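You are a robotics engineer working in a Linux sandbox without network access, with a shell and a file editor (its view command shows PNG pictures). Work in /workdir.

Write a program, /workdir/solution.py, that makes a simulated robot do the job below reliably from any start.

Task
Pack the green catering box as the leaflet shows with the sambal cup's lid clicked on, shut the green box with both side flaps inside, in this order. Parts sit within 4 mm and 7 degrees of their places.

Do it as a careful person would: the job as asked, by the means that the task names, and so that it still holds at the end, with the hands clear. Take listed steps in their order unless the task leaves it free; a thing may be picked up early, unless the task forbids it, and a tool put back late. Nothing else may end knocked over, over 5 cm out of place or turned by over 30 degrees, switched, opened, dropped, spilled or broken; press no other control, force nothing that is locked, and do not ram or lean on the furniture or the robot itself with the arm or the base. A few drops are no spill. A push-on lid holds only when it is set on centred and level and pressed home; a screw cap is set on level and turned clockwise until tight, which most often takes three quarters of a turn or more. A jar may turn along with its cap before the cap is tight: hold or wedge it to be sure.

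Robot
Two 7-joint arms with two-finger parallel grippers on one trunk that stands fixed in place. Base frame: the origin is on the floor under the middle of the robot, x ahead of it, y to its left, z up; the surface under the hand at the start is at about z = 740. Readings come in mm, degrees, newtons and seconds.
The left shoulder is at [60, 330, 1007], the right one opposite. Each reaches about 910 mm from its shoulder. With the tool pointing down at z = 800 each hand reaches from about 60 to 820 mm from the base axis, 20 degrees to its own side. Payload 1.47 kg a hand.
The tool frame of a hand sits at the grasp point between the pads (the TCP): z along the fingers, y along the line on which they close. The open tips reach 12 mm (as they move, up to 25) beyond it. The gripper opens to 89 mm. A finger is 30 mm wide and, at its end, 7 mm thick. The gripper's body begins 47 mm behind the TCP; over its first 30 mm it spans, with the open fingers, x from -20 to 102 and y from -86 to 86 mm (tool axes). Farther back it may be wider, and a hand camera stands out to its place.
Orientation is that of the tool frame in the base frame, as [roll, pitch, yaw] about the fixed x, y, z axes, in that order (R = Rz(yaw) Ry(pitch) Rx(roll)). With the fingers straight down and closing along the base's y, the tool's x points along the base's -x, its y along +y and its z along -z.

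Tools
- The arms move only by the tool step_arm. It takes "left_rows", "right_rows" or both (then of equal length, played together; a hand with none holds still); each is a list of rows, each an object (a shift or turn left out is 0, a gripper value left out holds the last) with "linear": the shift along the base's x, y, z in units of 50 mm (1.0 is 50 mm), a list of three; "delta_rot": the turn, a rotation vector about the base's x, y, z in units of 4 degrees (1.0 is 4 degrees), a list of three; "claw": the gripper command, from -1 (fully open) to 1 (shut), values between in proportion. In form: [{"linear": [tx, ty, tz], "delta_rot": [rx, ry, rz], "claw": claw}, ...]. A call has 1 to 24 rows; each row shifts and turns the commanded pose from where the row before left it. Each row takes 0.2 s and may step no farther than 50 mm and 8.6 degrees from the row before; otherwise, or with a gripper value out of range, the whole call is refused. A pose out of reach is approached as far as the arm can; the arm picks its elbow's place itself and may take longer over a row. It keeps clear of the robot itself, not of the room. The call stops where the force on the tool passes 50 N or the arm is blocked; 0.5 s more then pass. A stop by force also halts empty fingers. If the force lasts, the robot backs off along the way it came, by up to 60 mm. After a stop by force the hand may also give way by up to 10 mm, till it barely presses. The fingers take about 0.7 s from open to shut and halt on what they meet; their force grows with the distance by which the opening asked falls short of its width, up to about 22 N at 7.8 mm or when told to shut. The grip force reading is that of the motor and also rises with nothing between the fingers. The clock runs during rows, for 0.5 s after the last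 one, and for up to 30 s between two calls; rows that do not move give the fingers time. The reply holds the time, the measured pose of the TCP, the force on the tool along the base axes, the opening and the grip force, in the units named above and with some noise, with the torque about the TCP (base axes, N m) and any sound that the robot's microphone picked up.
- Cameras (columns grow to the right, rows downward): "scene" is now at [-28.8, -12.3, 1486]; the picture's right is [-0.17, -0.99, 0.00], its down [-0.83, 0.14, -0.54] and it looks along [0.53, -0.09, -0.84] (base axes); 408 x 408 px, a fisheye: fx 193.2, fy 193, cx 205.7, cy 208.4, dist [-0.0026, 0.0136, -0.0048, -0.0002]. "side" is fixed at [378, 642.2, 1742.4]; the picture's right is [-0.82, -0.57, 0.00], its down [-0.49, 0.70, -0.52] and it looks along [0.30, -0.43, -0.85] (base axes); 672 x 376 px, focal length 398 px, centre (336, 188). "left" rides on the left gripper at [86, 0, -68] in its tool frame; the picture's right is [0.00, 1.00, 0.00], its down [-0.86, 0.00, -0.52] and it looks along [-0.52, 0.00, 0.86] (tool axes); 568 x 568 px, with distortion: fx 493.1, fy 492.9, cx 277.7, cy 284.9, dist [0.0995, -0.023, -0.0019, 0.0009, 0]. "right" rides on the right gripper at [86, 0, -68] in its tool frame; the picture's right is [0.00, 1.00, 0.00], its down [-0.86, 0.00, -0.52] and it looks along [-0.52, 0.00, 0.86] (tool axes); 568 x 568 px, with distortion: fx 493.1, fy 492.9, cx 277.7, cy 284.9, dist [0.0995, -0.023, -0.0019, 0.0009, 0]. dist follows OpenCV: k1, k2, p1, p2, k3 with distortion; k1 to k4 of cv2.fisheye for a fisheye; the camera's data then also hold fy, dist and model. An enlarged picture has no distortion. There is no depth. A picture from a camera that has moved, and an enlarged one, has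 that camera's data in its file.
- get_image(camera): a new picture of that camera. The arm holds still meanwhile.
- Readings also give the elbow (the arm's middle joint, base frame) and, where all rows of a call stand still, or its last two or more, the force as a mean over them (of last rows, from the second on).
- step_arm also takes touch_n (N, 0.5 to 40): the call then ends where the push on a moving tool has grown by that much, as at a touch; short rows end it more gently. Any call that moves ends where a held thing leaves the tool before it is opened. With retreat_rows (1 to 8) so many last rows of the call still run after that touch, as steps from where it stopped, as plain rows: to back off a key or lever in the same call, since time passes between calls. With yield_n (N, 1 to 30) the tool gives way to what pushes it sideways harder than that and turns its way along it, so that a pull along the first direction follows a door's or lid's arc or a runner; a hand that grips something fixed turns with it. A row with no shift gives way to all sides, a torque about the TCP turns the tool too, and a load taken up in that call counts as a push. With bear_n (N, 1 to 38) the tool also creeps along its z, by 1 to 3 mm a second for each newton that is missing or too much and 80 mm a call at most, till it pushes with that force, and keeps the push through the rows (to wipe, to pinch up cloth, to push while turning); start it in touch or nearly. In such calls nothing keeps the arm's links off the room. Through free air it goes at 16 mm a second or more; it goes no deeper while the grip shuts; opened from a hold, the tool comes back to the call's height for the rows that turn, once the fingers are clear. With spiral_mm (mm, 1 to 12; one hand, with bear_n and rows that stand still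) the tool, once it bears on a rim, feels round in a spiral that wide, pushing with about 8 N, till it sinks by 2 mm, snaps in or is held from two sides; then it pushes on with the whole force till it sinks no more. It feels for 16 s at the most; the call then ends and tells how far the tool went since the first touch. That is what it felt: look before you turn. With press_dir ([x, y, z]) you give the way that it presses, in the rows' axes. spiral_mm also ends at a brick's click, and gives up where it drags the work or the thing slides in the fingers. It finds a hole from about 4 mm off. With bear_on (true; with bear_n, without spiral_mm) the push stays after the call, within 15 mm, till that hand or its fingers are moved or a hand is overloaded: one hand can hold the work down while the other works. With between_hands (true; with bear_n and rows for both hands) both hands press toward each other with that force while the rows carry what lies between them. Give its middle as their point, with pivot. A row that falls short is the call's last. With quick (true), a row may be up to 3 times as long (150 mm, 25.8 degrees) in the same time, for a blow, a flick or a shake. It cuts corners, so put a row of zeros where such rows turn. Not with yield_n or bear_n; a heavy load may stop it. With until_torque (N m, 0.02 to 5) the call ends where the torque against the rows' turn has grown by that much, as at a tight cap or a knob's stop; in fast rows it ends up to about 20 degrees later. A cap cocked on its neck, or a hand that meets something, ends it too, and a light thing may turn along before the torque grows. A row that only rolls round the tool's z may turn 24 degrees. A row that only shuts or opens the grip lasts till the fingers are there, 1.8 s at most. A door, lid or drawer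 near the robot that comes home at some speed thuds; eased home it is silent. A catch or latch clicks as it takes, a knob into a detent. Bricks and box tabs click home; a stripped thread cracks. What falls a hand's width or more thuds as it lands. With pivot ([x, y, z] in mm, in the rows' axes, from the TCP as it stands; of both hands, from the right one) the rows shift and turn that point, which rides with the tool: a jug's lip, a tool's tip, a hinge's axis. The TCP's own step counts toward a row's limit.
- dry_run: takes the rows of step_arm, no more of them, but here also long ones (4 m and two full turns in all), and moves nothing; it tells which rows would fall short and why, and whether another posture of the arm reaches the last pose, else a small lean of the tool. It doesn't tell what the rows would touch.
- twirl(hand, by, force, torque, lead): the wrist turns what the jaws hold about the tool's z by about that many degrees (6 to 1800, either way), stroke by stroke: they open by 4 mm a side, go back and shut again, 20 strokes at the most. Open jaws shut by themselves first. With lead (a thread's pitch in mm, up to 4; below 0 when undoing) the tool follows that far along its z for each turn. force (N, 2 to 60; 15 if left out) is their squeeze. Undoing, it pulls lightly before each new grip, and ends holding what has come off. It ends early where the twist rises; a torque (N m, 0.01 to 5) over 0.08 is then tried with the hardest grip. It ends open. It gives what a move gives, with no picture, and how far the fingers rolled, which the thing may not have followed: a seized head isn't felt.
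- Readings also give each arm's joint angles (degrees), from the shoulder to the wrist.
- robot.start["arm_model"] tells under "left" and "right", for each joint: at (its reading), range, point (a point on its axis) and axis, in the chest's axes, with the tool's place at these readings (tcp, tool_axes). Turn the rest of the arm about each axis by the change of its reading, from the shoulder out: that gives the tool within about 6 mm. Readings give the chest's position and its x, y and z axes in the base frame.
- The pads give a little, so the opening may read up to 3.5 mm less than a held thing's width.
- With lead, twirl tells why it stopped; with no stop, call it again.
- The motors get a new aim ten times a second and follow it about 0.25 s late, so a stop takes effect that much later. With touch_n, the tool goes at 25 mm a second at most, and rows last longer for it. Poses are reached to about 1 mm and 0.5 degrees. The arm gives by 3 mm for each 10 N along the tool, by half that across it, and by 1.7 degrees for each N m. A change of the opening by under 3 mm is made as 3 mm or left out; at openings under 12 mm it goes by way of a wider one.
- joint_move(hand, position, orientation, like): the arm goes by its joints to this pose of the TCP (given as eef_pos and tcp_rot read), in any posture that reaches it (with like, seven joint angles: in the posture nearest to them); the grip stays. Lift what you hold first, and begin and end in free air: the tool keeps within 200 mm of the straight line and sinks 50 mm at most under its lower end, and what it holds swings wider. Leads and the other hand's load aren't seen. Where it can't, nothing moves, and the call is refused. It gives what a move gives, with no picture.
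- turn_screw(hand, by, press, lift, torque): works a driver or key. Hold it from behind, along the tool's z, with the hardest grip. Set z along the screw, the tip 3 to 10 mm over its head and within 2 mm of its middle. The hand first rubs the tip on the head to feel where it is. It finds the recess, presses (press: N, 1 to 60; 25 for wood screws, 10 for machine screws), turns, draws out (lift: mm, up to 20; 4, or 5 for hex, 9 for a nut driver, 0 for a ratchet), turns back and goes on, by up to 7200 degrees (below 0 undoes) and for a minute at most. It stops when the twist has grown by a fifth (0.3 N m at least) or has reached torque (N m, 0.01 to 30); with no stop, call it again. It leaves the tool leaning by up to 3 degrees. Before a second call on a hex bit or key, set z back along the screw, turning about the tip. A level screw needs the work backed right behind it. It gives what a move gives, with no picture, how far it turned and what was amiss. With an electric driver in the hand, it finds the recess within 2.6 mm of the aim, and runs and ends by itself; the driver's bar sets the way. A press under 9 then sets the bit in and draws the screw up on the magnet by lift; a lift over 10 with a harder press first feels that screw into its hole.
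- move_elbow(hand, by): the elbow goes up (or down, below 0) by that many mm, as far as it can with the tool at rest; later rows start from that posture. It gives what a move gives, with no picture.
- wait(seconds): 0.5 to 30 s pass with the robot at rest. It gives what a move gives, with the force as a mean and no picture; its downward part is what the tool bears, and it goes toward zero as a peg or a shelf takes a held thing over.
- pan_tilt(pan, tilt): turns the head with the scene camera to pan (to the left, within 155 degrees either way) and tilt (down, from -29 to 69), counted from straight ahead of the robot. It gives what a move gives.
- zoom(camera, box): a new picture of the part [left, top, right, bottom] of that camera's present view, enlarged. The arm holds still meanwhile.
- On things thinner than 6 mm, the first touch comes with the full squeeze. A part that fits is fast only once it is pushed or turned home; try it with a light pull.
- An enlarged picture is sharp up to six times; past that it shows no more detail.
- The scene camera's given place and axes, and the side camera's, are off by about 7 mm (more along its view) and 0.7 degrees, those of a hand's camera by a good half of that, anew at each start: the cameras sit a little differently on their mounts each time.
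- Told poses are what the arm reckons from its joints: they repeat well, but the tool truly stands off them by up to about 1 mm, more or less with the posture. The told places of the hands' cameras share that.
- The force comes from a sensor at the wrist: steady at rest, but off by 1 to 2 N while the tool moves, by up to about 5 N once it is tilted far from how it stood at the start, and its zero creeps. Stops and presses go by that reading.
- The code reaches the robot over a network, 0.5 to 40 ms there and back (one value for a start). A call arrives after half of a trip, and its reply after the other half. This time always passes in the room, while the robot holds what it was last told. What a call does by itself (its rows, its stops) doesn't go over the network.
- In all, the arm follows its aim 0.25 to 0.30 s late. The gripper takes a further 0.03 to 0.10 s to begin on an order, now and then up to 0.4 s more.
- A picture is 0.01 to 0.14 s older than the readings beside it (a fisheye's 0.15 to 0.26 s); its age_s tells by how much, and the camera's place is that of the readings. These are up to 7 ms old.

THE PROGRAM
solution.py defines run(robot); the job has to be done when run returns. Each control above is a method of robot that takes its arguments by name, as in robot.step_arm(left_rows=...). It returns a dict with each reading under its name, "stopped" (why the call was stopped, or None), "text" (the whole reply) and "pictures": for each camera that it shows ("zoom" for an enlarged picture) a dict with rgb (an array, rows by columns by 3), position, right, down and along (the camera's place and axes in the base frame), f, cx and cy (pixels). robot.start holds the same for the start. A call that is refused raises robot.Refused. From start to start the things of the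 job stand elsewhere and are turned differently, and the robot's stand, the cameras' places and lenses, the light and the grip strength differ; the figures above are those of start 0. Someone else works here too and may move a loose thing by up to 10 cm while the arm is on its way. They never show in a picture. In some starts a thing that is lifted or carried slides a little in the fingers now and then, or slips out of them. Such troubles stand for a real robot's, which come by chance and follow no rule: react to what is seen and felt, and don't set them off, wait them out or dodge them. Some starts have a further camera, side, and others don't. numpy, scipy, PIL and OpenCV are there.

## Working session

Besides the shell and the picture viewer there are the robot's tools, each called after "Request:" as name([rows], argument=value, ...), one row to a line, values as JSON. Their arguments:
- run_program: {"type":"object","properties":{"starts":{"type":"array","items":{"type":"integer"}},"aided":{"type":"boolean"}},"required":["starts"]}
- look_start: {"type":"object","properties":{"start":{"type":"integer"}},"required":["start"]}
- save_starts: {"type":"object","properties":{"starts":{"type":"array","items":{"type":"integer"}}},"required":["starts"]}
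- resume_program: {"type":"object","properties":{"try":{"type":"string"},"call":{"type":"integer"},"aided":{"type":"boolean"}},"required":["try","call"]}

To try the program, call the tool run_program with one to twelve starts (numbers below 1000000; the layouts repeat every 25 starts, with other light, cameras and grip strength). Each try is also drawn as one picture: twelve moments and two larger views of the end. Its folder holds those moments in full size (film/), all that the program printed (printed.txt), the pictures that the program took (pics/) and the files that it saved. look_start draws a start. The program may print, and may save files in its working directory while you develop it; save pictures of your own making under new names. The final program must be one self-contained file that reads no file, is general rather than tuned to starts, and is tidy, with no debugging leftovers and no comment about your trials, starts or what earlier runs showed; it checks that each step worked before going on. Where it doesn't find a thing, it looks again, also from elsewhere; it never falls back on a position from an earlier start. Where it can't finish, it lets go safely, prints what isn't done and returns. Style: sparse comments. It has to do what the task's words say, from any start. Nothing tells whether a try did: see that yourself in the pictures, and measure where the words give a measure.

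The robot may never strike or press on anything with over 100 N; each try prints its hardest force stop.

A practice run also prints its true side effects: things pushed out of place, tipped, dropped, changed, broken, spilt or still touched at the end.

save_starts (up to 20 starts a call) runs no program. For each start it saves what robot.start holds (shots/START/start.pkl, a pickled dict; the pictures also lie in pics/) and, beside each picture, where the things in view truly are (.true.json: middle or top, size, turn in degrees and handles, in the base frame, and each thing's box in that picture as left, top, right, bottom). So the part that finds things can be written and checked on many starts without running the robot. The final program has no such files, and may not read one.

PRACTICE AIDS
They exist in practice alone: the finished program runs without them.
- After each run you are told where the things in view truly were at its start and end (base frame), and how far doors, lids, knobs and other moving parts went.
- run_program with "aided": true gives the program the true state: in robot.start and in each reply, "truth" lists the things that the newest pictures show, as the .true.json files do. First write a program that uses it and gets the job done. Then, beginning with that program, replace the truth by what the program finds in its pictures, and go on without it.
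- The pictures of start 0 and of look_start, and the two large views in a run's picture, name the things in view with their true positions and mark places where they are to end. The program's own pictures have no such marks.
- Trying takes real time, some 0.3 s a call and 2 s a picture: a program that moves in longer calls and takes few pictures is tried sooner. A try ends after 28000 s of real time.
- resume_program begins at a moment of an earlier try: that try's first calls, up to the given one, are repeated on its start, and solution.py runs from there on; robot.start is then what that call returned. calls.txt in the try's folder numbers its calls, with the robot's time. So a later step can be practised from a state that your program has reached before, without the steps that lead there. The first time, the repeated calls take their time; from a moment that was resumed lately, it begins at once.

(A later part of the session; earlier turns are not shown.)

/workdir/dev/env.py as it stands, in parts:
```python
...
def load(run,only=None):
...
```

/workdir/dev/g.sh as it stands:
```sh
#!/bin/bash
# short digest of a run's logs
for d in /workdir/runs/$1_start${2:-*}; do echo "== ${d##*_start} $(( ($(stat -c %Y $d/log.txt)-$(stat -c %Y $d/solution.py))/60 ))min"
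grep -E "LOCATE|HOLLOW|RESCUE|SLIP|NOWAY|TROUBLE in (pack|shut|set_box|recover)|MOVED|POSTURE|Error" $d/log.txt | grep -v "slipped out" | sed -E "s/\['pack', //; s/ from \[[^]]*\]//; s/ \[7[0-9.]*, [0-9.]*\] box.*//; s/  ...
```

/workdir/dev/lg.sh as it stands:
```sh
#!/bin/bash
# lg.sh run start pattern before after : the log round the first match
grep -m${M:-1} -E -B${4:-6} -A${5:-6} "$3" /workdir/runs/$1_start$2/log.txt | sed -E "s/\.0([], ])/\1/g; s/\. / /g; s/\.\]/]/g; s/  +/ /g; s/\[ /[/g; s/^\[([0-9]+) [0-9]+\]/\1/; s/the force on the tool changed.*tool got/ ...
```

Request:
run_program(starts=[43,41,67,69,71,72,73,74], aided=true)

```text
start 43: the program ran to its end; ended at 938 s after 608 calls; force stops 0; side effects: none; picture: runs/057_start43/film.png
truly, at the start (base frame, mm): green catering box middle [492.0, -158.0, 769.0], turned -38.0 degrees; divided liner middle [755.0, -47.0, 753.0], turned 169.0 degrees; paper rice parcel middle [652.0, 316.0, 764.0], turned -79.0 degrees; baby cucumber middle [830.0, -215.0, 756.0], turned -18.0 degrees; fried drumstick middle [673.0, 208.0, 760.0], turned -71.0 degrees; sambal cup middle [583.0, -383.0, 755.0], turned 115.0 degrees; fried tofu middle [821.0, -280.0, 758.0], turned -103.0 degrees; fried tempeh middle [813.0, -342.0, 760.0], turned -94.0 degrees; sambal cup lid middle [455.0, -324.0, 745.0], turned -120.0 degrees; lid side flap middle [448.0, -15.0, 856.0], turned to -0.0 degrees (shut 101.0, open 0.0); box lid middle [546.0, -90.0, 865.0], turned to -8.1 degrees (shut 97.0, open 0.0); lid side flap middle [640.0, -168.0, 856.0], turned to -0.0 degrees (shut 101.0, open 0.0); shallow steel dish middle [664.0, 252.0, 746.0], turned -79.0 degrees
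truly, at the end (base frame, mm): green catering box middle [433.0, 1.0, 769.0], turned -90.0 degrees; divided liner middle [433.0, -1.0, 754.0], turned -90.0 degrees; paper rice parcel middle [450.0, 55.0, 763.0], turned 88.0 degrees; baby cucumber middle [391.0, 54.0, 756.0], turned 90.0 degrees; fried drumstick middle [467.0, -31.0, 760.0], turned -88.0 degrees; sambal cup middle [408.0, 0.0, 758.0], turned -93.0 degrees; fried tofu middle [407.0, -43.0, 758.0], turned 91.0 degrees; fried tempeh middle [407.0, -73.0, 759.0], turned -89.0 degrees; sambal cup lid middle [408.0, 0.0, 772.0], turned -89.0 degrees; lid side flap middle [442.0, -98.0, 775.0], turned to 96.9 degrees (shut 101.0, open 0.0); lid side flap middle [442.0, 100.0, 775.0], turned to 96.9 degrees (shut 101.0, open 0.0)
truly, parts that move: lid side flap turns from 101 (shut) to 0 (open) degrees: -0 at the start, -0 to -0 on the way, -0 at the end; box lid turns from 97 (shut) to 0 (open) degrees: -8.1 at the start, -11.9 to 98 on the way, 98 at the end; lid side flap turns from 101 (shut) to 0 (open) degrees: -0 at the start, -0 to -0 on the way, -0 at the end; lid side flap turns from 101 (shut) to 0 (open) degrees: -0 at the start, -0 to -0 on the way, -0 at the end; lid side flap turns from 101 (shut) to 0 (open) degrees: -0 at the start, -0 to -0 on the way, -0 at the end; lid side flap turns from 101 (shut) to 0 (open) degrees: -0 at the start, -0 to -0 on the way, -0 at the end; lid side flap turns from 101 (shut) to 0 (open) degrees: -0 at the start, -0 to -0 on the way, -0 at the end; lid side flap turns from 101 (shut) to 0 (open) degrees: -0 at the start, -0 to -0 on the way, -0 at the end
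The box is packed and shut.
t=938 cpu=54 line[ 2.   0.  -0.5]0 drum[ 1.1  0.5 -0.5]2 rice[ 1.8 -0.7 -1.5]-2 cup[ 0.6 -0.5 -1.5] cap[ 0.6 -0.5 -0.5] tofu[ 1.6 -1.  -1. ]1 temp[ 1.2 -1.  -1.5]1 cucu[ 2.6 -1.2 -1. ]0

start 41: the program ran to its end; ended at 937 s after 596 calls; force stops 0; side effects: none; picture: runs/057_start41/film.png
truly, at the start (base frame, mm): green catering box middle [647.0, 53.0, 769.0], turned 124.0 degrees; divided liner middle [393.0, 182.0, 753.0], turned 58.0 degrees; paper rice parcel middle [710.0, 406.0, 764.0], turned -107.0 degrees; baby cucumber middle [706.0, -140.0, 756.0], turned -10.0 degrees; fried drumstick middle [678.0, 300.0, 760.0], turned -99.0 degrees; sambal cup middle [647.0, -406.0, 755.0], turned 141.0 degrees; fried tofu middle [706.0, -205.0, 758.0], turned -95.0 degrees; fried tempeh middle [706.0, -268.0, 760.0], turned -86.0 degrees; sambal cup lid middle [566.0, -226.0, 745.0], turned -168.0 degrees; lid side flap middle [508.0, 107.0, 856.0], turned to -0.0 degrees (shut 101.0, open 0.0); box lid middle [575.0, 4.0, 865.0], turned to -8.1 degrees (shut 97.0, open 0.0); lid side flap middle [645.0, -96.0, 856.0], turned to -0.0 degrees (shut 101.0, open 0.0); shallow steel dish middle [706.0, -205.0, 746.0], turned -90.0 degrees; shallow steel dish middle [691.0, 344.0, 746.0], turned -107.0 degrees
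truly, at the end (base frame, mm): green catering box middle [496.0, -38.0, 769.0], turned -89.0 degrees; divided liner middle [497.0, -38.0, 754.0], turned -89.0 degrees; paper rice parcel middle [512.0, 20.0, 763.0], turned 91.0 degrees; baby cucumber middle [454.0, 17.0, 756.0], turned 91.0 degrees; fried drumstick middle [531.0, -68.0, 760.0], turned -87.0 degrees; sambal cup middle [471.0, -37.0, 758.0], turned -98.0 degrees; fried tofu middle [472.0, -81.0, 758.0], turned -87.0 degrees; fried tempeh middle [473.0, -110.0, 759.0], turned -88.0 degrees; sambal cup lid middle [471.0, -37.0, 772.0], turned 18.0 degrees; lid side flap middle [507.0, -136.0, 775.0], turned to 96.9 degrees (shut 101.0, open 0.0)
truly, parts that move: lid side flap turns from 101 (shut) to 0 (open) degrees: -0 at the start, -0 to -0 on the way, -0 at the end; box lid turns from 97 (shut) to 0 (open) degrees: -8.1 at the start, -11 to 98 on the way, 98 at the end; lid side flap turns from 101 (shut) to 0 (open) degrees: -0 at the start, -0 to -0 on the way, -0 at the end; lid side flap turns from 101 (shut) to 0 (open) degrees: -0 at the start, -0 to -0 on the way, -0 at the end; lid side flap turns from 101 (shut) to 0 (open) degrees: -0 at the start, -0 to -0 on the way, -0 at the end; lid side flap turns from 101 (shut) to 0 (open) degrees: -0 at the start, -0 to -0 on the way, -0 at the end; lid side flap turns from 101 (shut) to 0 (open) degrees: -0 at the start, -0 to -0 on the way, -0 at the end; lid side flap turns from 101 (shut) to 0 (open) degrees: -0 at the start, -0 to -0 on the way, -0 at the end
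Trying again: the rice slipped out of the fingers
The box is packed and shut.
t=937 cpu=59 line[ 0.   1.  -0.5]0 drum[-0.3  1.  -0.5]2 rice[-1.9 -0.7 -1.5]0 cup[-1.8 -0.5 -1.5] cap[-1.8 -0.5 -0.5] tofu[ 0.2  0.3 -1. ]2 temp[-1.2  0.7 -1.5]1 cucu[-0.1 -0.2 -1. ]0

start 67: the program ran to its end; ended at 852 s after 574 calls; force stops 0; side effects: none; picture: runs/057_start67/film.png
truly, at the start (base frame, mm): green catering box middle [392.0, -38.0, 769.0], turned 171.0 degrees; divided liner middle [424.0, 204.0, 753.0], turned -125.0 degrees; paper rice parcel middle [705.0, 269.0, 764.0], turned -103.0 degrees; baby cucumber middle [707.0, -245.0, 756.0], turned 28.0 degrees; fried drumstick middle [681.0, 162.0, 760.0], turned -95.0 degrees; sambal cup middle [654.0, -86.0, 755.0], turned -58.0 degrees; fried tofu middle [747.0, -296.0, 758.0], turned -57.0 degrees; fried tempeh middle [785.0, -345.0, 760.0], turned -48.0 degrees; sambal cup lid middle [506.0, -320.0, 745.0], turned -144.0 degrees; box lid middle [378.0, -123.0, 865.0], turned to -8.1 degrees (shut 97.0, open 0.0); lid side flap middle [500.0, -141.0, 856.0], turned to -0.0 degrees (shut 101.0, open 0.0); lid side flap middle [257.0, -101.0, 856.0], turned to -0.0 degrees (shut 101.0, open 0.0); shallow steel dish middle [690.0, 206.0, 746.0], turned -103.0 degrees
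truly, at the end (base frame, mm): green catering box middle [433.0, -38.0, 769.0], turned -91.0 degrees; divided liner middle [433.0, -39.0, 754.0], turned -92.0 degrees; paper rice parcel middle [452.0, 17.0, 763.0], turned 89.0 degrees; baby cucumber middle [394.0, 18.0, 756.0], turned 89.0 degrees; fried drumstick middle [466.0, -70.0, 760.0], turned -91.0 degrees; fried tofu middle [408.0, -80.0, 758.0], turned -91.0 degrees; fried tempeh middle [405.0, -110.0, 759.0], turned 88.0 degrees; sambal cup lid middle [410.0, -38.0, 772.0], turned -119.0 degrees; lid side flap middle [440.0, -137.0, 775.0], turned to 96.9 degrees (shut 101.0, open 0.0)
truly, parts that move: box lid turns from 97 (shut) to 0 (open) degrees: -8.1 at the start, -11.3 to 98 on the way, 98 at the end; lid side flap turns from 101 (shut) to 0 (open) degrees: -0 at the start, -0 to -0 on the way, -0 at the end; lid side flap turns from 101 (shut) to 0 (open) degrees: -0 at the start, -0 to -0 on the way, -0 at the end; lid side flap turns from 101 (shut) to 0 (open) degrees: -0 at the start, -0 to 96.9 on the way, 96.9 at the end; lid side flap turns from 101 (shut) to 0 (open) degrees: -0 at the start, -0 to -0 on the way, -0 at the end; lid side flap turns from 101 (shut) to 0 (open) degrees: -0 at the start, -0 to -0 on the way, -0 at the end; lid side flap turns from 101 (shut) to 0 (open) degrees: -0 at the start, -0 to -0 on the way, -0 at the end; lid side flap turns from 101 (shut) to 0 (open) degrees: -0 at the start, -0 to -0 on the way, -0 at the end
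The box is packed and shut.
t=852 cpu=57 line[ 1.   0.  -0.5]-1 drum[ 0.5  0.1 -0.5]0 rice[ 0.5  0.3 -1.5]0 cup[ 0.   1.5 -1.5] cap[ 0.   1.5 -0.5] tofu[ 0.   0.7 -1. ]0 temp[-0.3 -1.7 -1.5]-1 cucu[ 0.3  0.8 -1. ]0

start 69: the program ran to its end; ended at 1580 s after 1084 calls; force stops 0; side effects: none; picture: runs/057_start69/film.png
truly, at the start (base frame, mm): green catering box middle [477.0, 37.0, 769.0], turned 48.0 degrees; divided liner middle [442.0, 410.0, 753.0], turned 127.0 degrees; paper rice parcel middle [721.0, 366.0, 764.0], turned -83.0 degrees; baby cucumber middle [780.0, -22.0, 756.0], turned -3.0 degrees; fried drumstick middle [734.0, 257.0, 760.0], turned -75.0 degrees; sambal cup middle [724.0, 127.0, 755.0], turned -161.0 degrees; fried tofu middle [788.0, -86.0, 758.0], turned -88.0 degrees; fried tempeh middle [796.0, -149.0, 760.0], turned -79.0 degrees; sambal cup lid middle [488.0, -196.0, 745.0], turned -22.0 degrees; lid side flap middle [497.0, 185.0, 856.0], turned to -0.0 degrees (shut 101.0, open 0.0); box lid middle [413.0, 95.0, 865.0], turned to -8.1 degrees (shut 97.0, open 0.0); lid side flap middle [333.0, 2.0, 856.0], turned to -0.0 degrees (shut 101.0, open 0.0)
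truly, at the end (base frame, mm): green catering box middle [430.0, 37.0, 769.0], turned -89.0 degrees; divided liner middle [428.0, 37.0, 754.0], turned -89.0 degrees; paper rice parcel middle [444.0, 93.0, 763.0], turned 92.0 degrees; baby cucumber middle [387.0, 92.0, 756.0], turned -89.0 degrees; fried drumstick middle [463.0, 7.0, 760.0], turned -88.0 degrees; sambal cup middle [404.0, 37.0, 758.0], turned 73.0 degrees; fried tofu middle [404.0, -5.0, 758.0], turned 92.0 degrees; fried tempeh middle [405.0, -36.0, 759.0], turned 91.0 degrees; lid side flap middle [437.0, 136.0, 775.0], turned to 96.9 degrees (shut 101.0, open 0.0)
truly, parts that move: lid side flap turns from 101 (shut) to 0 (open) degrees: -0 at the start, -0 to -0 on the way, -0 at the end; box lid turns from 97 (shut) to 0 (open) degrees: -8.1 at the start, -15.2 to 98 on the way, 98 at the end; lid side flap turns from 101 (shut) to 0 (open) degrees: -0 at the start, -0 to -0 on the way, -0 at the end; lid side flap turns from 101 (shut) to 0 (open) degrees: -0 at the start, -0 to 96.9 on the way, 96.9 at the end; lid side flap turns from 101 (shut) to 0 (open) degrees: -0 at the start, -0 to -0 on the way, -0 at the end; lid side flap turns from 101 (shut) to 0 (open) degrees: -0 at the start, -0 to -0 on the way, -0 at the end; lid side flap turns from 101 (shut) to 0 (open) degrees: -0 at the start, -0 to -0 on the way, -0 at the end; lid side flap turns from 101 (shut) to 0 (open) degrees: -0 at the start, -0 to -0 on the way, -0 at the end
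Trying again: the cap does not go over the rim
Trying again: stopped in row 2 (right hand): the force on the tool changed by as much as was asked; the commanded pose now lies on the row's line, as far along as the tool got
Trying again: stopped in row 2 (right hand): the force on the tool changed by as much as was asked; the commanded pose now lies on the row's line, as far along as the tool got
Trying again: stopped in row 2 (right hand): the force on the tool changed by as much as was asked; the commanded pose now lies on the row's line, as far along as the tool got
Trying again: stopped in row 2 (right hand): the force on the tool changed by as much as was asked; the commanded pose now lies on the row's line, as far along as the tool got
Trying again: stopped in row 2 (left hand): the force on the tool changed by as much as was asked; the commanded pose now lies on the row's line, as far along as the tool got
The box is packed and shut.
t=1580 cpu=79 line[-0.  -2.  -0.5]0 drum[-0.3 -1.  -0.5]1 rice[ 0.1 -2.7 -1.5]1 cup[-0.9 -1.5 -1.5] cap[-0.9 -1.5 -0.5] tofu[-0.9 -1.7 -1. ]1 temp[-0.2 -1.3 -1.5]0 cucu[-0.1 -1.2 -1. ]0

start 71: the program ran to its end; ended at 1992 s after 1287 calls; force stops 0; side effects: none; picture: runs/057_start71/film.png
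truly, at the start (base frame, mm): green catering box middle [515.0, 53.0, 769.0], turned 12.0 degrees; divided liner middle [425.0, 328.0, 753.0], turned 134.0 degrees; paper rice parcel middle [706.0, 358.0, 764.0], turned -101.0 degrees; baby cucumber middle [654.0, -192.0, 756.0], turned -14.0 degrees; fried drumstick middle [685.0, 250.0, 760.0], turned -93.0 degrees; sambal cup middle [473.0, -127.0, 755.0], turned -158.0 degrees; fried tofu middle [650.0, -257.0, 758.0], turned -99.0 degrees; fried tempeh middle [646.0, -320.0, 760.0], turned -90.0 degrees; sambal cup lid middle [788.0, -87.0, 745.0], turned -73.0 degrees; box lid middle [496.0, 137.0, 865.0], turned to -8.1 degrees (shut 97.0, open 0.0); lid side flap middle [377.0, 109.0, 856.0], turned to -0.0 degrees (shut 101.0, open 0.0); lid side flap middle [617.0, 162.0, 856.0], turned to -0.0 degrees (shut 101.0, open 0.0); shallow steel dish middle [650.0, -257.0, 746.0], turned -94.0 degrees
truly, at the end (base frame, mm): green catering box middle [466.0, 35.0, 769.0], turned -90.0 degrees; divided liner middle [465.0, 35.0, 754.0], turned -91.0 degrees; paper rice parcel middle [482.0, 91.0, 763.0], turned 89.0 degrees; baby cucumber middle [654.0, -192.0, 756.0], turned -14.0 degrees; fried drumstick middle [499.0, 4.0, 760.0], turned -89.0 degrees; sambal cup middle [440.0, 36.0, 758.0], turned -37.0 degrees; fried tofu middle [650.0, -257.0, 758.0], turned -99.0 degrees; fried tempeh middle [646.0, -320.0, 760.0], turned -90.0 degrees; sambal cup lid middle [360.0, -299.0, 745.0], turned -118.0 degrees; lid side flap middle [553.0, 157.0, 856.0], turned to -0.0 degrees (shut 101.0, open 0.0); lid side flap middle [552.0, -89.0, 856.0], turned to -0.0 degrees (shut 101.0, open 0.0); box lid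 middle [555.0, 34.0, 864.0], turned to -9.6 degrees (shut 97.0, open 0.0)
truly, parts that move: box lid turns from 97 (shut) to 0 (open) degrees: -8.1 at the start, -9.6 to -8.1 on the way, -9.6 at the end; lid side flap turns from 101 (shut) to 0 (open) degrees: -0 at the start, -0 to -0 on the way, -0 at the end; lid side flap turns from 101 (shut) to 0 (open) degrees: -0 at the start, -0 to -0 on the way, -0 at the end; lid side flap turns from 101 (shut) to 0 (open) degrees: -0 at the start, -0 to -0 on the way, -0 at the end; lid side flap turns from 101 (shut) to 0 (open) degrees: -0 at the start, -0 to -0 on the way, -0 at the end; lid side flap turns from 101 (shut) to 0 (open) degrees: -0 at the start, -0 to -0 on the way, -0 at the end; lid side flap turns from 101 (shut) to 0 (open) degrees: -0 at the start, -0 to -0 on the way, -0 at the end; lid side flap turns from 101 (shut) to 0 (open) degrees: -0 at the start, -0 to -0 on the way, -0 at the end
Trying again: the cap slipped out of the fingers
Trying again: the cap is out of reach
Trying again: the cap slipped out of the fingers
Trying again: the cap slipped out of the fingers
Trying again: the cap is out of reach
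Trying again: the cap slipped out of the fingers
Trying again: the cap slipped out of the fingers
Giving up: the cap slipped out of the fingers. Not done: pack the cap, pack the tofu, pack the tempeh, pack the cucumber, shut the box.
t=1992 cpu=112 line[ 0.  -1.  -0.5]-1 drum[ 0.1 -0.5 -0.5]1 rice[-0.2 -1.7 -1.5]-1 cup[-1.4 -1.5 -1.5] cap[333.6 -81.5 -27.5] tofu[249.6 209.   -1. ]-9 temp[282.2 205.   -0.5]-0 cucu[282.6 228.8  -1. ]76

start 72: the program ran to its end; ended at 861 s after 604 calls; force stops 0; side effects: none; picture: runs/057_start72/film.png
truly, at the start (base frame, mm): green catering box middle [551.0, -87.0, 769.0], turned 23.0 degrees; divided liner middle [512.0, 119.0, 753.0], turned -20.0 degrees; paper rice parcel middle [722.0, 272.0, 764.0], turned -85.0 degrees; baby cucumber middle [742.0, -296.0, 756.0], turned 14.0 degrees; fried drumstick middle [732.0, 163.0, 760.0], turned -77.0 degrees; sambal cup middle [434.0, -311.0, 755.0], turned -46.0 degrees; fried tofu middle [769.0, -355.0, 758.0], turned -71.0 degrees; fried tempeh middle [795.0, -412.0, 760.0], turned -62.0 degrees; sambal cup lid middle [599.0, -251.0, 745.0], turned -68.0 degrees; lid side flap middle [405.0, -57.0, 856.0], turned to -0.0 degrees (shut 101.0, open 0.0); box lid middle [518.0, -7.0, 865.0], turned to -8.1 degrees (shut 97.0, open 0.0); lid side flap middle [632.0, 38.0, 856.0], turned to -0.0 degrees (shut 101.0, open 0.0); shallow steel dish middle [728.0, 207.0, 746.0], turned -85.0 degrees
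truly, at the end (base frame, mm): green catering box middle [433.0, 1.0, 769.0], turned -90.0 degrees; divided liner middle [432.0, -1.0, 754.0], turned -90.0 degrees; paper rice parcel middle [450.0, 57.0, 763.0], turned 90.0 degrees; baby cucumber middle [392.0, 56.0, 756.0], turned 90.0 degrees; fried drumstick middle [465.0, -30.0, 760.0], turned -91.0 degrees; fried tofu middle [407.0, -41.0, 758.0], turned -88.0 degrees; fried tempeh middle [407.0, -72.0, 759.0], turned -88.0 degrees; sambal cup lid middle [409.0, -1.0, 772.0], turned -91.0 degrees; lid side flap middle [442.0, 100.0, 775.0], turned to 96.9 degrees (shut 101.0, open 0.0); lid side flap middle [443.0, -97.0, 775.0], turned to 96.9 degrees (shut 101.0, open 0.0)
truly, parts that move: lid side flap turns from 101 (shut) to 0 (open) degrees: -0 at the start, -0 to -0 on the way, -0 at the end; box lid turns from 97 (shut) to 0 (open) degrees: -8.1 at the start, -13.8 to 98 on the way, 98 at the end; lid side flap turns from 101 (shut) to 0 (open) degrees: -0 at the start, -0 to -0 on the way, -0 at the end; lid side flap turns from 101 (shut) to 0 (open) degrees: -0 at the start, -0 to -0 on the way, -0 at the end; lid side flap turns from 101 (shut) to 0 (open) degrees: -0 at the start, -0 to -0 on the way, -0 at the end; lid side flap turns from 101 (shut) to 0 (open) degrees: -0 at the start, -0 to -0 on the way, -0 at the end; lid side flap turns from 101 (shut) to 0 (open) degrees: -0 at the start, -0 to -0 on the way, -0 at the end; lid side flap turns from 101 (shut) to 0 (open) degrees: -0 at the start, -0 to -0 on the way, -0 at the end
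Trying again: the cucumber is not between the fingers
The box is packed and shut.
t=861 cpu=56 line[ 2.  -1.  -0.5]0 drum[ 0.1 -1.5 -0.5]-1 rice[-0.2 -0.7 -1.5]0 cup[ 1.6  0.5 -1.5] cap[ 1.6  0.5 -0.5] tofu[-0.4 -1.  -1. ]2 temp[ 0.2 -1.  -1.5]2 cucu[ 0.6 -0.2 -1. ]0

start 73: the program ran to its end; ended at 967 s after 653 calls; force stops 0; side effects: none; picture: runs/057_start73/film.png
truly, at the start (base frame, mm): green catering box middle [417.0, 98.0, 769.0], turned -111.0 degrees; divided liner middle [460.0, 361.0, 753.0], turned 3.0 degrees; paper rice parcel middle [730.0, 368.0, 764.0], turned -95.0 degrees; baby cucumber middle [604.0, -73.0, 756.0], turned -9.0 degrees; fried drumstick middle [720.0, 258.0, 760.0], turned -87.0 degrees; sambal cup middle [797.0, -143.0, 755.0], turned -89.0 degrees; fried tofu middle [605.0, -138.0, 758.0], turned -94.0 degrees; fried tempeh middle [606.0, -201.0, 760.0], turned -85.0 degrees; sambal cup lid middle [401.0, -198.0, 745.0], turned 141.0 degrees; lid side flap middle [450.0, -47.0, 856.0], turned to -0.0 degrees (shut 101.0, open 0.0); lid side flap middle [540.0, 182.0, 856.0], turned to -0.0 degrees (shut 101.0, open 0.0); box lid middle [497.0, 66.0, 865.0], turned to -8.1 degrees (shut 97.0, open 0.0); shallow steel dish middle [605.0, -138.0, 746.0], turned -89.0 degrees
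truly, at the end (base frame, mm): green catering box middle [369.0, 1.0, 769.0], turned -90.0 degrees; divided liner middle [371.0, 0.0, 754.0], turned -90.0 degrees; paper rice parcel middle [388.0, 56.0, 763.0], turned 90.0 degrees; baby cucumber middle [329.0, 55.0, 756.0], turned 90.0 degrees; fried drumstick middle [405.0, -29.0, 760.0], turned -90.0 degrees; sambal cup middle [346.0, 0.0, 758.0], turned -176.0 degrees; fried tofu middle [346.0, -42.0, 758.0], turned 92.0 degrees; fried tempeh middle [346.0, -73.0, 759.0], turned 91.0 degrees; sambal cup lid middle [346.0, 0.0, 772.0], turned -164.0 degrees; lid side flap middle [378.0, -98.0, 775.0], turned to 96.9 degrees (shut 101.0, open 0.0); lid side flap middle [378.0, 100.0, 775.0], turned to 96.9 degrees (shut 101.0, open 0.0)
truly, parts that move: lid side flap turns from 101 (shut) to 0 (open) degrees: -0 at the start, -0 to -0 on the way, -0 at the end; lid side flap turns from 101 (shut) to 0 (open) degrees: -0 at the start, -0 to -0 on the way, -0 at the end; box lid turns from 97 (shut) to 0 (open) degrees: -8.1 at the start, -10.9 to 98 on the way, 98 at the end; lid side flap turns from 101 (shut) to 0 (open) degrees: -0 at the start, -0 to -0 on the way, -0 at the end; lid side flap turns from 101 (shut) to 0 (open) degrees: -0 at the start, -0 to -0 on the way, -0 at the end; lid side flap turns from 101 (shut) to 0 (open) degrees: -0 at the start, -0 to -0 on the way, -0 at the end; lid side flap turns from 101 (shut) to 0 (open) degrees: -0 at the start, -0 to -0 on the way, -0 at the end; lid side flap turns from 101 (shut) to 0 (open) degrees: -0 at the start, -0 to -0 on the way, -0 at the end
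Trying again: the liner slipped out of the fingers
The box is packed and shut.
t=968 cpu=72 line[ 1.   2.  -0.5]0 drum[-0.9  2.5 -0.5]0 rice[ 0.8  1.3 -1.5]0 cup[ 0.6  1.5 -1.5] cap[ 0.6  1.5 -0.5] tofu[ 0.6  2.  -1. ]2 temp[ 1.2  2.  -1.5]1 cucu[ 1.6  0.8 -1. ]0

start 74: the program ran to its end; ended at 1212 s after 853 calls; force stops 0; side effects: none; picture: runs/057_start74/film.png
truly, at the start (base frame, mm): green catering box middle [500.0, 121.0, 769.0], turned -163.0 degrees; divided liner middle [553.0, 426.0, 753.0], turned -94.0 degrees; paper rice parcel middle [740.0, 405.0, 764.0], turned -98.0 degrees; baby cucumber middle [680.0, -134.0, 756.0], turned -28.0 degrees; fried drumstick middle [724.0, 296.0, 760.0], turned -90.0 degrees; sambal cup middle [644.0, -19.0, 755.0], turned -107.0 degrees; fried tofu middle [661.0, -195.0, 758.0], turned -113.0 degrees; fried tempeh middle [642.0, -256.0, 760.0], turned -104.0 degrees; sambal cup lid middle [798.0, -307.0, 745.0], turned -151.0 degrees; lid side flap middle [408.0, 4.0, 856.0], turned to -0.0 degrees (shut 101.0, open 0.0); box lid middle [525.0, 38.0, 865.0], turned to -8.1 degrees (shut 97.0, open 0.0); lid side flap middle [642.0, 76.0, 856.0], turned to -0.0 degrees (shut 101.0, open 0.0); shallow steel dish middle [661.0, -195.0, 746.0], turned -108.0 degrees; shallow steel dish middle [730.0, 341.0, 746.0], turned -98.0 degrees
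truly, at the end (base frame, mm): green catering box middle [402.0, 0.0, 769.0], turned -90.0 degrees; divided liner middle [400.0, -1.0, 754.0], turned -90.0 degrees; paper rice parcel middle [419.0, 57.0, 763.0], turned 91.0 degrees; baby cucumber middle [360.0, 55.0, 756.0], turned 90.0 degrees; fried drumstick middle [434.0, -30.0, 760.0], turned -89.0 degrees; sambal cup middle [376.0, 1.0, 758.0], turned -137.0 degrees; fried tofu middle [376.0, -42.0, 758.0], turned -89.0 degrees; fried tempeh middle [376.0, -72.0, 759.0], turned -90.0 degrees; sambal cup lid middle [376.0, 1.0, 772.0], turned 154.0 degrees; lid side flap middle [410.0, -99.0, 775.0], turned to 96.9 degrees (shut 101.0, open 0.0); lid side flap middle [410.0, 99.0, 775.0], turned to 96.9 degrees (shut 101.0, open 0.0)
truly, parts that move: lid side flap turns from 101 (shut) to 0 (open) degrees: -0 at the start, -0 to -0 on the way, -0 at the end; box lid turns from 97 (shut) to 0 (open) degrees: -8.1 at the start, -11.5 to 98 on the way, 98 at the end; lid side flap turns from 101 (shut) to 0 (open) degrees: -0 at the start, -0 to -0 on the way, -0 at the end; lid side flap turns from 101 (shut) to 0 (open) degrees: -0 at the start, -0 to -0 on the way, -0 at the end; lid side flap turns from 101 (shut) to 0 (open) degrees: -0 at the start, -0 to -0 on the way, -0 at the end; lid side flap turns from 101 (shut) to 0 (open) degrees: -0 at the start, -0 to -0 on the way, -0 at the end; lid side flap turns from 101 (shut) to 0 (open) degrees: -0 at the start, -0 to -0 on the way, -0 at the end; lid side flap turns from 101 (shut) to 0 (open) degrees: -0 at the start, -0 to -0 on the way, -0 at the end
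Trying again: the cap does not go over the rim
Trying again: the tempeh is not where it was
The box is packed and shut.
t=1212 cpu=64 line[ 1.  -2.  -0.5]0 drum[-0.9 -1.5 -0.5]1 rice[-1.2 -0.7 -1.5]1 cup[-1.4 -1.5 -1.5] cap[-1.4 -1.5 -0.5] tofu[-0.4 -1.  -1. ]1 temp[-0.8 -1.  -1.5]-0 cucu[ 0.6 -1.2 -1. ]0
```

```bash
cd /workdir; cp -r src src_057; N=30 dev/g.sh 057 71; dev/lg.sh 057 71 "SLIP" 14 3
```

```text
== 71 33min
275 SLIP cap 'bring'] at [ 430.3 -134.2 811. ] lies [540, -248, 745] -64 tilt 180
289 LOCATE cap [74, 75, 76, 77] 1.01 tilt 0 true 180 err [ 0.6 1.6 -0. ] in False
289 HOLLOW [56.1 71.5 25.7 28.4] 180
293 RESCUE cap 1s right cost 158 pick 61/62 place 120/-52 tilt 66 at [ 477.7 -236. 782.6] w 45/62
329 LOCATE cap [88, 89, 90, 91] 1.00 tilt 0 true 180 err [ 1. 1.7 -0. ] in False
329 HOLLOW [51.5 27.4 23.8 25. ] 180
329 RESCUE cap 1s right cost 162 pick 291/62 place 90/-54 tilt 64 at [ 480. -295.5 787.5] w 45/62
374 LOCATE cap [100, 101, 102, 103] 1.00 tilt 0 true 180 err [ 1.5 0.8 -0. ] in False
374 HOLLOW [72.7 64.8 27.1 29. ] 180
374 RESCUE cap 1s right cost 162 pick 277/62 place 90/-54 tilt 64 at [ 480. -355.5 787.5] w 45/62
411 LOCATE cap [112, 113, 114, 115] 1.00 tilt 0 true 180 err [ 1.6 0.9 -0. ] in False
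411 HOLLOW [72.1 79.1 23.6 28.4] 180
411 RESCUE cap 1s right cost 162 pick 255/62 place 120/-54 tilt 64 at [ 477.8 -416.1 787.5] w 45/62
446 LOCATE cap [124, 125, 126] 1.00 tilt 0 true 180 err [ 1.5 0.8 -0. ] in False
446 HOLLOW [74.3 75.8 29.1] 180
446 RESCUE cap 1s right cost 161 pick 243/62 place 120/-54 tilt 64 at [ 477.8 -416.1 787.5] w 45/62
481 LOCATE cap [135, 136, 137] 1.00 tilt 0 true 180 err [ 1. 1.3 -0. ] in False
481 HOLLOW [63.4 74.3 29. ] 180
481 TROUBLE in pack the cap is out of reach
491 LOCATE cap [140, 141, 142] 1.00 tilt 0 true 180 err [ 0.8 1.4 -0. ] in False
491 HOLLOW [68. 77.7 28.4] 180
497 RESCUE cap 1s right cost 161 pick 242/62 place 90/-54 tilt 64 at [ 480. -415.5 787.5] w 45/62
530 LOCATE cap [153, 154, 155] 1.00 tilt 0 true 180 err [ 1. 1.6 -0. ] in False
530 HOLLOW [66.5 72.2 26.8] 180
530 RESCUE cap 1s right cost 162 pick 232/62 place 90/-54 tilt 64 at [ 480. -415.5 787.5] w 45/62
543 SLIP cap 'rescue', 'bring'] at [ 479.4 -476.1 812.4] lies [463, -476, 745] 129 tilt 180
555 LOCATE cap [162, 163, 164] 1.00 tilt 0 true 180 err [ 1.7 1.2 -0. ] in False
555 HOLLOW [74.7 74.4 26.9] 180
559 RESCUE cap 1s right cost 162 pick 241/62 place 120/-54 tilt 64 at [ 477.8 -416.1 787.5] w 45/62
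595 LOCATE cap [175, 176, 177] 0.99 tilt 0 true 180 err [0.8 0.8 0. ] in False
254 fit drumstick [66, 67] 0.91 moved 0.4 err [-0.4 0.9 -0 ] -1 
254 fit rice [66, 67] 0.72 moved 0.6 err [-1.3 1.4 1 ] -0.4 
254 fit cup [66, 67] 0.87 moved 0.2 err [-0.6 1.1 1 ] 
254 ALL line[0 -1 -0.5]-1 drum[0.1 -0.5 -0.5]1 rice[-0.2 -1.7 -1.5]-1 cup[-1.4 -1.5 -1.5]
254 RESULT cup[-1.4 -1.5 -1.5] believed [0.5 0 ] l[-6,-18,0,102,13,96,85] r[42,-6,8,136,-37,29,66]
254 pack cap
254 take cap
258 fit cap [68] 0.90 moved 0.9 err [0.8 -0.3 0 ] 
261 fit cap [69] 0.89 moved 1.4 err [1 1.1 -0 ] 
267 fit cap [70] 0.76 moved 0.4 err [0.6 1 0 ] 
268 grip 37 44.8 27.8
268 took right 30/20 cost 49 width 44.8 force 27.8
268 bring right
272 STOP step_arm stopped in row 12 (right hand): the held thing left the tool l[-6,-18,0,103,13,96,85] r[32,2,3,140,-31,40,106]
275 SLIP cap ['pack', 'bring'] from [789 -85.9 740 ] at [430.3 -134.2 811 ] lies [540, -248, 745] -64 tilt 180 [740, 750] box [467.1 35.6]
275 TROUBLE in bring the cap slipped out of the fingers
```

```bash
cd /workdir; dev/lg.sh 057 69 "TROUBLE in click" 11 14; echo; M=5 dev/lg.sh 057 69 "STOP" 7 1 | grep -v "fit box"; echo; dev/lg.sh 057 74 "TROUBLE in click" 11 14
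```

```text
248 took right 120/0 cost 18 width 44.8 force 21.2
248 bring right
252 held 65 err [-1.2 -1.5 0.7] tilt 0 44.8 22.1 J3 0.1
252 fit cap [65] 0.82 moved 1 err [-1.7 -0.8 1.1] 
252 fit box [65] 0.66 moved 2.4 err [-2 -2 -0.5] 0.6 [106.2 0.4 0.4]
252 fit cup [65] 0.93 moved 0.4 err [-2.2 -1.2 1 ] 
254 held 66 err [-1.7 -1.2 0.9] tilt 0 44.8 21.7 J3 0.6
254 fit cap [66] 0.81 moved 0.2 err [-1.7 -1.1 1.1] 
257 put right
257 click right
264 creep 1 True 6 [0.4 -0.3 -4.8] [0.1 -0.2 2.5] 
413 TROUBLE in click the cap does not go over the rim
413 TROUBLE in put the cap does not go over the rim
414 bring right
417 held 67 err [-2.5 -1.1 0.8] tilt 4 44.8 21.5 J3 -2.7
417 fit cap [67] 0.91 moved 0.2 err [-2.4 -1.4 0.7] 
421 put right
423 held 68 err [-2.1 -1.5 0.1] tilt 0 44.8 21.2 J3 0.3
423 BEFORE cap[230.6 78.5 -26.5] tilt 0 box [432, 36, 769] -90 line[-0 -2 -0.5]0 lid -11.7 hand r 120/-5
426 held 69 err [-2.1 -1.5 1.2] tilt 0 61.6 0 J3 0.3
426 AFTER cap[230.6 78.5 -27.5] tilt 0 box [432, 36, 769] -90 line[-0 -2 -0.5]0 lid -11.7 hand r 120/-5
427 inspect

650 fit cucumber [111] 0.79 moved 3.8 err [-1.2 -1.4 1.6] 1 
652 held 112 err [-1.2 -1.4 1.4] 1.5 tilt 0 23.6 2.4 J3 5.6
652 fit cucumber [112] 0.82 moved 1.5 err [-1.3 -1.6 2.8] 1.2 
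652 fit cucumber [112] 0.71 moved 0.1 err [-1.2 -1.3 1.4] 1.5 
654 put right
655 STOP step_arm stopped in row 2 (right hand): TOUCH l[-5,-17,-1,102,12,96,86] r[44,17,6,129,49,20,-84]
655 TROUBLE in put stopped in row 2 (right hand): TOUCH
--
709 fit cucumber [123] 0.69 moved 2.9 err [-1.1 -1.1 0.5] 1.1 
711 held 124 err [-0.6 -1.6 0.9] 1.1 tilt 0 23.9 2.5 J3 4.5
711 fit cucumber [124] 0.79 moved 1.9 err [-0.8 -1.8 2.8] 0.9 
711 fit cucumber [124] 0.68 moved 0.1 err [-0.6 -1.6 0.9] 1.1 
714 put right
715 STOP step_arm stopped in row 2 (right hand): TOUCH l[-5,-17,-1,102,12,96,86] r[45,17,5,128,48,21,-84]
715 TROUBLE in put stopped in row 2 (right hand): TOUCH
--
768 fit cucumber [135] 0.75 moved 4.3 err [-0.9 -1 1.3] 1.2 
770 held 136 err [-1.3 -1.7 2.1] 1.2 tilt 0 23.9 1.9 J3 9.3
770 fit cucumber [136] 0.75 moved 1 err [-1.4 -1.8 3.1] 1.1 
770 fit cucumber [136] 0.69 moved 0 err [-1.3 -1.7 2.1] 1.2 
773 put right
774 STOP step_arm stopped in row 2 (right hand): TOUCH l[-5,-17,-1,102,12,96,86] r[44,17,7,129,46,20,-82]
774 TROUBLE in put stopped in row 2 (right hand): TOUCH
--
833 fit cucumber [147] 0.83 moved 3.8 err [-1.5 -1.7 2.4] 1.1 
835 held 148 err [-0.9 -1.5 1.5] 1.1 tilt 0 23.6 1.8 J3 5.4
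835 fit cucumber [148] 0.84 moved 1.3 err [-1 -1.7 2.7] 0.8 
835 fit cucumber [148] 0.75 moved 0.1 err [-0.9 -1.4 1.5] 1.1 
838 put right
839 STOP step_arm stopped in row 2 (right hand): TOUCH l[-5,-17,-1,102,12,96,86] r[44,17,6,129,49,20,-84]
839 TROUBLE in put stopped in row 2 (right hand): TOUCH
--
887 fit cucumber [159] 0.79 moved 0.6 err [-0.2 0.2 0.5] 0.2 
889 held 160 err [0.3 0.4 0.6] 0.1 tilt 0 23.9 5.1 J3 5.1
889 fit cucumber [160] 0.74 moved 3.2 err [2.4 0.4 3.2] -0.1 
889 fit cucumber [160] 0.70 moved 0.1 err [0.3 0.5 0.7] 0.1 
890 put left
891 STOP step_arm stopped in row 2 (left hand): TOUCH l[27,0,5,148,42,26,-94] r[-6,-18,0,103,13,96,85]
891 TROUBLE in put stopped in row 2 (left hand): TOUCH

214 took right 180/12 cost 35 width 44.4 force 21.4
214 bring right
220 held 61 err [3.3 0.8 -0.3] tilt 0 44.4 22 J3 7.5
220 fit cap [61] 0.85 moved 2.3 err [1.2 1 0.7] 
220 fit box [61] 0.68 moved 0.6 err [1.3 0.5 -0.5] -0.6 [106 0.7 0.6]
220 fit cup [61] 0.81 moved 0.3 err [0.9 1 1 ] 
222 held 62 err [1.6 1.2 1 ] tilt 0 44.4 22.3 J3 1.4
222 fit cap [62] 0.92 moved 0.1 err [1.6 1.3 1 ] 
224 put right
224 click right
232 creep 1 True 7 [0.4 0.2 -5.5] [0.1 0.1 1.9] 
391 TROUBLE in click the cap does not go over the rim
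391 TROUBLE in put the cap does not go over the rim
392 bring right
397 held 63 err [0.5 3.1 -0.2] tilt 2 44.4 22.4 J3 -6.5
397 fit cap [63] 0.86 moved 0.5 err [0.9 3.1 -0.6] 
398 put right
400 held 64 err [0.5 3.5 -0.3] tilt 0 44.4 22.4 J3 -5.8
400 BEFORE cap[309.6 417.5 -26.5] tilt 0 box [403, 1, 769] -90 line[-0 -2 -0.5]0 lid -10 hand r 180/11
403 held 65 err [0.4 3.5 0.8] tilt 0 61.6 0 J3 -5.8
403 AFTER cap[309.6 417.5 -27.5] tilt 0 box [403, 1, 769] -90 line[-0 -2 -0.5]0 lid -10 hand r 180/11
404 inspect
```

```bash
cd /workdir; cat > dev/c4.py <<'EOF'
import pickle,sys,numpy as np
for run,a,b in [x.split(':') for x in sys.argv[1:]]:
    S=pickle.load(open(f'/workdir/runs/{run}/shots.pkl','rb'))['shots']
    for i in range(int(a),int(b)+1):
        t=S[i]['truth']; print(run,i,S[i]['ctx'][-1],*[f"{n} {t[n]['centre']} y{t[n]['yaw']} t{t[n]['tilt']}" for n in ('cup','cap','liner')],'bel cup',S[i]['at']['cup'][:2,3].round(1))
    del S
EOF
timeout 300 python3 dev/c4.py 057_start69:65:70 057_start74:61:66 056_start41:63:68; for s in 69:257 74:224; do awk -v a=${s#*:} '$1>=a && $1<=a+75' runs/057_start${s%:*}/trace.txt | sed -E 's/ [a-z_]+\/[a-z_]+ step_ [0-9]+ [0-9.]+s r//; s/\[[-0-9, ]*,[-0-9, ]*\] //; s/w44.[0-9] g[0-9.]+ //; s/  +/ /g' | awk 'NR<2 || /[1-9]\.[0-9 ]\]$/' | head -16; done
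```

```text
057_start69 65 bring cup [405.0, 34.0, 758.0] y74.0 t0 cap [405.0, 35.0, 817.0] y-21.0 t0 liner [429.0, 34.0, 754.0] y-90.0 t0 bel cup [405.3  34.4]
057_start69 66 bring cup [405.0, 34.0, 758.0] y74.0 t0 cap [403.0, 36.0, 791.0] y-21.0 t0 liner [429.0, 34.0, 754.0] y-90.0 t0 bel cup [403.8  36.3]
057_start69 67 bring cup [411.0, 39.0, 758.0] y73.0 t0 cap [486.0, -195.0, 817.0] y-22.0 t4 liner [430.0, 36.0, 754.0] y-90.0 t0 bel cup [403.8  36.3]
057_start69 68 put cup [411.0, 39.0, 758.0] y73.0 t0 cap [486.0, -195.0, 746.0] y-22.0 t0 liner [430.0, 36.0, 754.0] y-90.0 t0 bel cup [403.8  36.3]
057_start69 69 put cup [411.0, 39.0, 758.0] y73.0 t0 cap [486.0, -195.0, 745.0] y-22.0 t0 liner [430.0, 36.0, 754.0] y-90.0 t0 bel cup [403.8  36.3]
057_start69 70 inspect cup [411.0, 39.0, 758.0] y73.0 t0 cap [486.0, -195.0, 745.0] y-22.0 t0 liner [430.0, 36.0, 754.0] y-90.0 t0 bel cup [403.8  36.3]
057_start74 61 bring cup [376.0, -2.0, 758.0] y-140.0 t0 cap [377.0, -2.0, 817.0] y-57.0 t0 liner [400.0, -2.0, 754.0] y-90.0 t0 bel cup [376.5  -4. ]
057_start74 62 bring cup [376.0, -2.0, 758.0] y-140.0 t0 cap [376.0, -4.0, 791.0] y-58.0 t0 liner [400.0, -2.0, 754.0] y-90.0 t0 bel cup [376.9  -3.1]
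057_start74 63 bring cup [385.0, 5.0, 758.0] y-137.0 t0 cap [796.0, -309.0, 816.0] y-152.0 t2 liner [401.0, 1.0, 754.0] y-90.0 t0 bel cup [376.9  -3.1]
057_start74 64 put cup [385.0, 5.0, 758.0] y-137.0 t0 cap [796.0, -309.0, 746.0] y-152.0 t0 liner [401.0, 1.0, 754.0] y-90.0 t0 bel cup [376.9  -3.1]
057_start74 65 put cup [385.0, 5.0, 758.0] y-137.0 t0 cap [796.0, -309.0, 745.0] y-152.0 t0 liner [401.0, 1.0, 754.0] y-90.0 t0 bel cup [376.9  -3.1]
057_start74 66 inspect cup [385.0, 5.0, 758.0] y-137.0 t0 cap [796.0, -309.0, 745.0] y-152.0 t0 liner [401.0, 1.0, 754.0] y-90.0 t0 bel cup [376.9  -3.1]
056_start41 63 bring cup [472.0, -34.0, 758.0] y-99.0 t0 cap [472.0, -31.0, 815.0] y-50.0 t2 liner [499.0, -37.0, 754.0] y-90.0 t0 bel cup [470.9 -32.9]
056_start41 64 bring cup [472.0, -34.0, 758.0] y-99.0 t0 cap [471.0, -32.0, 792.0] y-50.0 t0 liner [499.0, -37.0, 754.0] y-90.0 t0 bel cup [472.8 -31.7]
056_start41 65 bring cup [479.0, -32.0, 758.0] y-101.0 t0 cap [567.0, -223.0, 817.0] y-170.0 t4 liner [500.0, -35.0, 754.0] y-90.0 t0 bel cup [472.8 -31.7]
056_start41 66 put cup [479.0, -32.0, 758.0] y-101.0 t0 cap [566.0, -224.0, 746.0] y-170.0 t1 liner [500.0, -35.0, 754.0] y-90.0 t0 bel cup [472.8 -31.7]
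056_start41 67 put cup [479.0, -32.0, 758.0] y-101.0 t0 cap [566.0, -224.0, 745.0] y-170.0 t0 liner [500.0, -35.0, 754.0] y-90.0 t0 bel cup [472.8 -31.7]
056_start41 68 inspect cup [479.0, -32.0, 758.0] y-101.0 t0 cap [566.0, -224.0, 745.0] y-170.0 t0 liner [500.0, -35.0, 754.0] y-90.0 t0 bel cup [472.8 -31.7]
257 [403.1 35.4 811.8] F[0.3 0.2 0.2]
264 [408.3 37.9 798.7] F[ 0.2 -0.1 2.7]
269 [403.2 35.2 798.6] F[0.3 0.3 4. ]
272 [401.4 35.2 798.5] F[0.6 0.2 4. ]
276 [404.7 36.8 798.8] F[ 0.2 -0.6 4. ]
279 [402.2 34.7 798.3] F[ 0.2 -0.3 3.8]
282 [403.4 37.2 798.5] F[ 0. -0.1 3.9]
287 [403.9 35.3 797.8] F[0.3 0.1 3.6]
295 [403.3 34.7 798.3] F[-0.1 0.2 3.2]
300 [402.6 35.8 798.4] F[0.1 0. 3.4]
305 [402.2 35.9 798.1] F[0.6 0. 4.4]
310 [404.7 37. 798.6] F[ 0.1 -0.2 3.5]
313 [401.3 33.4 798.2] F[0.5 0.8 2.6]
318 [403.3 36.9 798.3] F[0.1 0.1 3.9]
322 [404.1 35.1 798.1] F[-0.5 0.1 2.8]
327 [402.1 37.5 798.3] F[0.1 0.3 2.5]
224 [377.1 -3.9 814.1] F[-0.4 -0.3 -0.1]
232 [377.3 0.9 800.8] F[-0.3 0. 1.7]
235 [377. -4.2 800.1] F[-1. -0.6 3.5]
240 [376.5 -5.3 800.3] F[-1.1 -0.7 4. ]
245 [377. -2.7 800.2] F[-0.5 -0.3 2.5]
250 [378. -5.7 800.2] F[-0.5 -0.1 3.3]
255 [375.6 -3.8 800.5] F[-0.3 0.2 3.1]
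260 [378.4 -3.6 800.1] F[-0.4 0. 2.9]
265 [375.8 -4. 800.4] F[-0.8 -0.6 3.1]
270 [378.9 -4.5 800. ] F[-1. 0. 2.9]
275 [377.8 -4.3 800.1] F[-1. -0.6 3.4]
279 [377. -5.8 800.3] F[-0.8 -0.2 3.3]
284 [376.9 -2.1 800.6] F[-0.3 -0.4 3.1]
288 [378.1 -5.8 800.1] F[-0.3 -0.4 2.9]
293 [376.1 -3.7 800.7] F[-0.5 -0.6 2.8]
298 [378.1 -3. 800.2] F[-0.5 -0.7 3.3]
```

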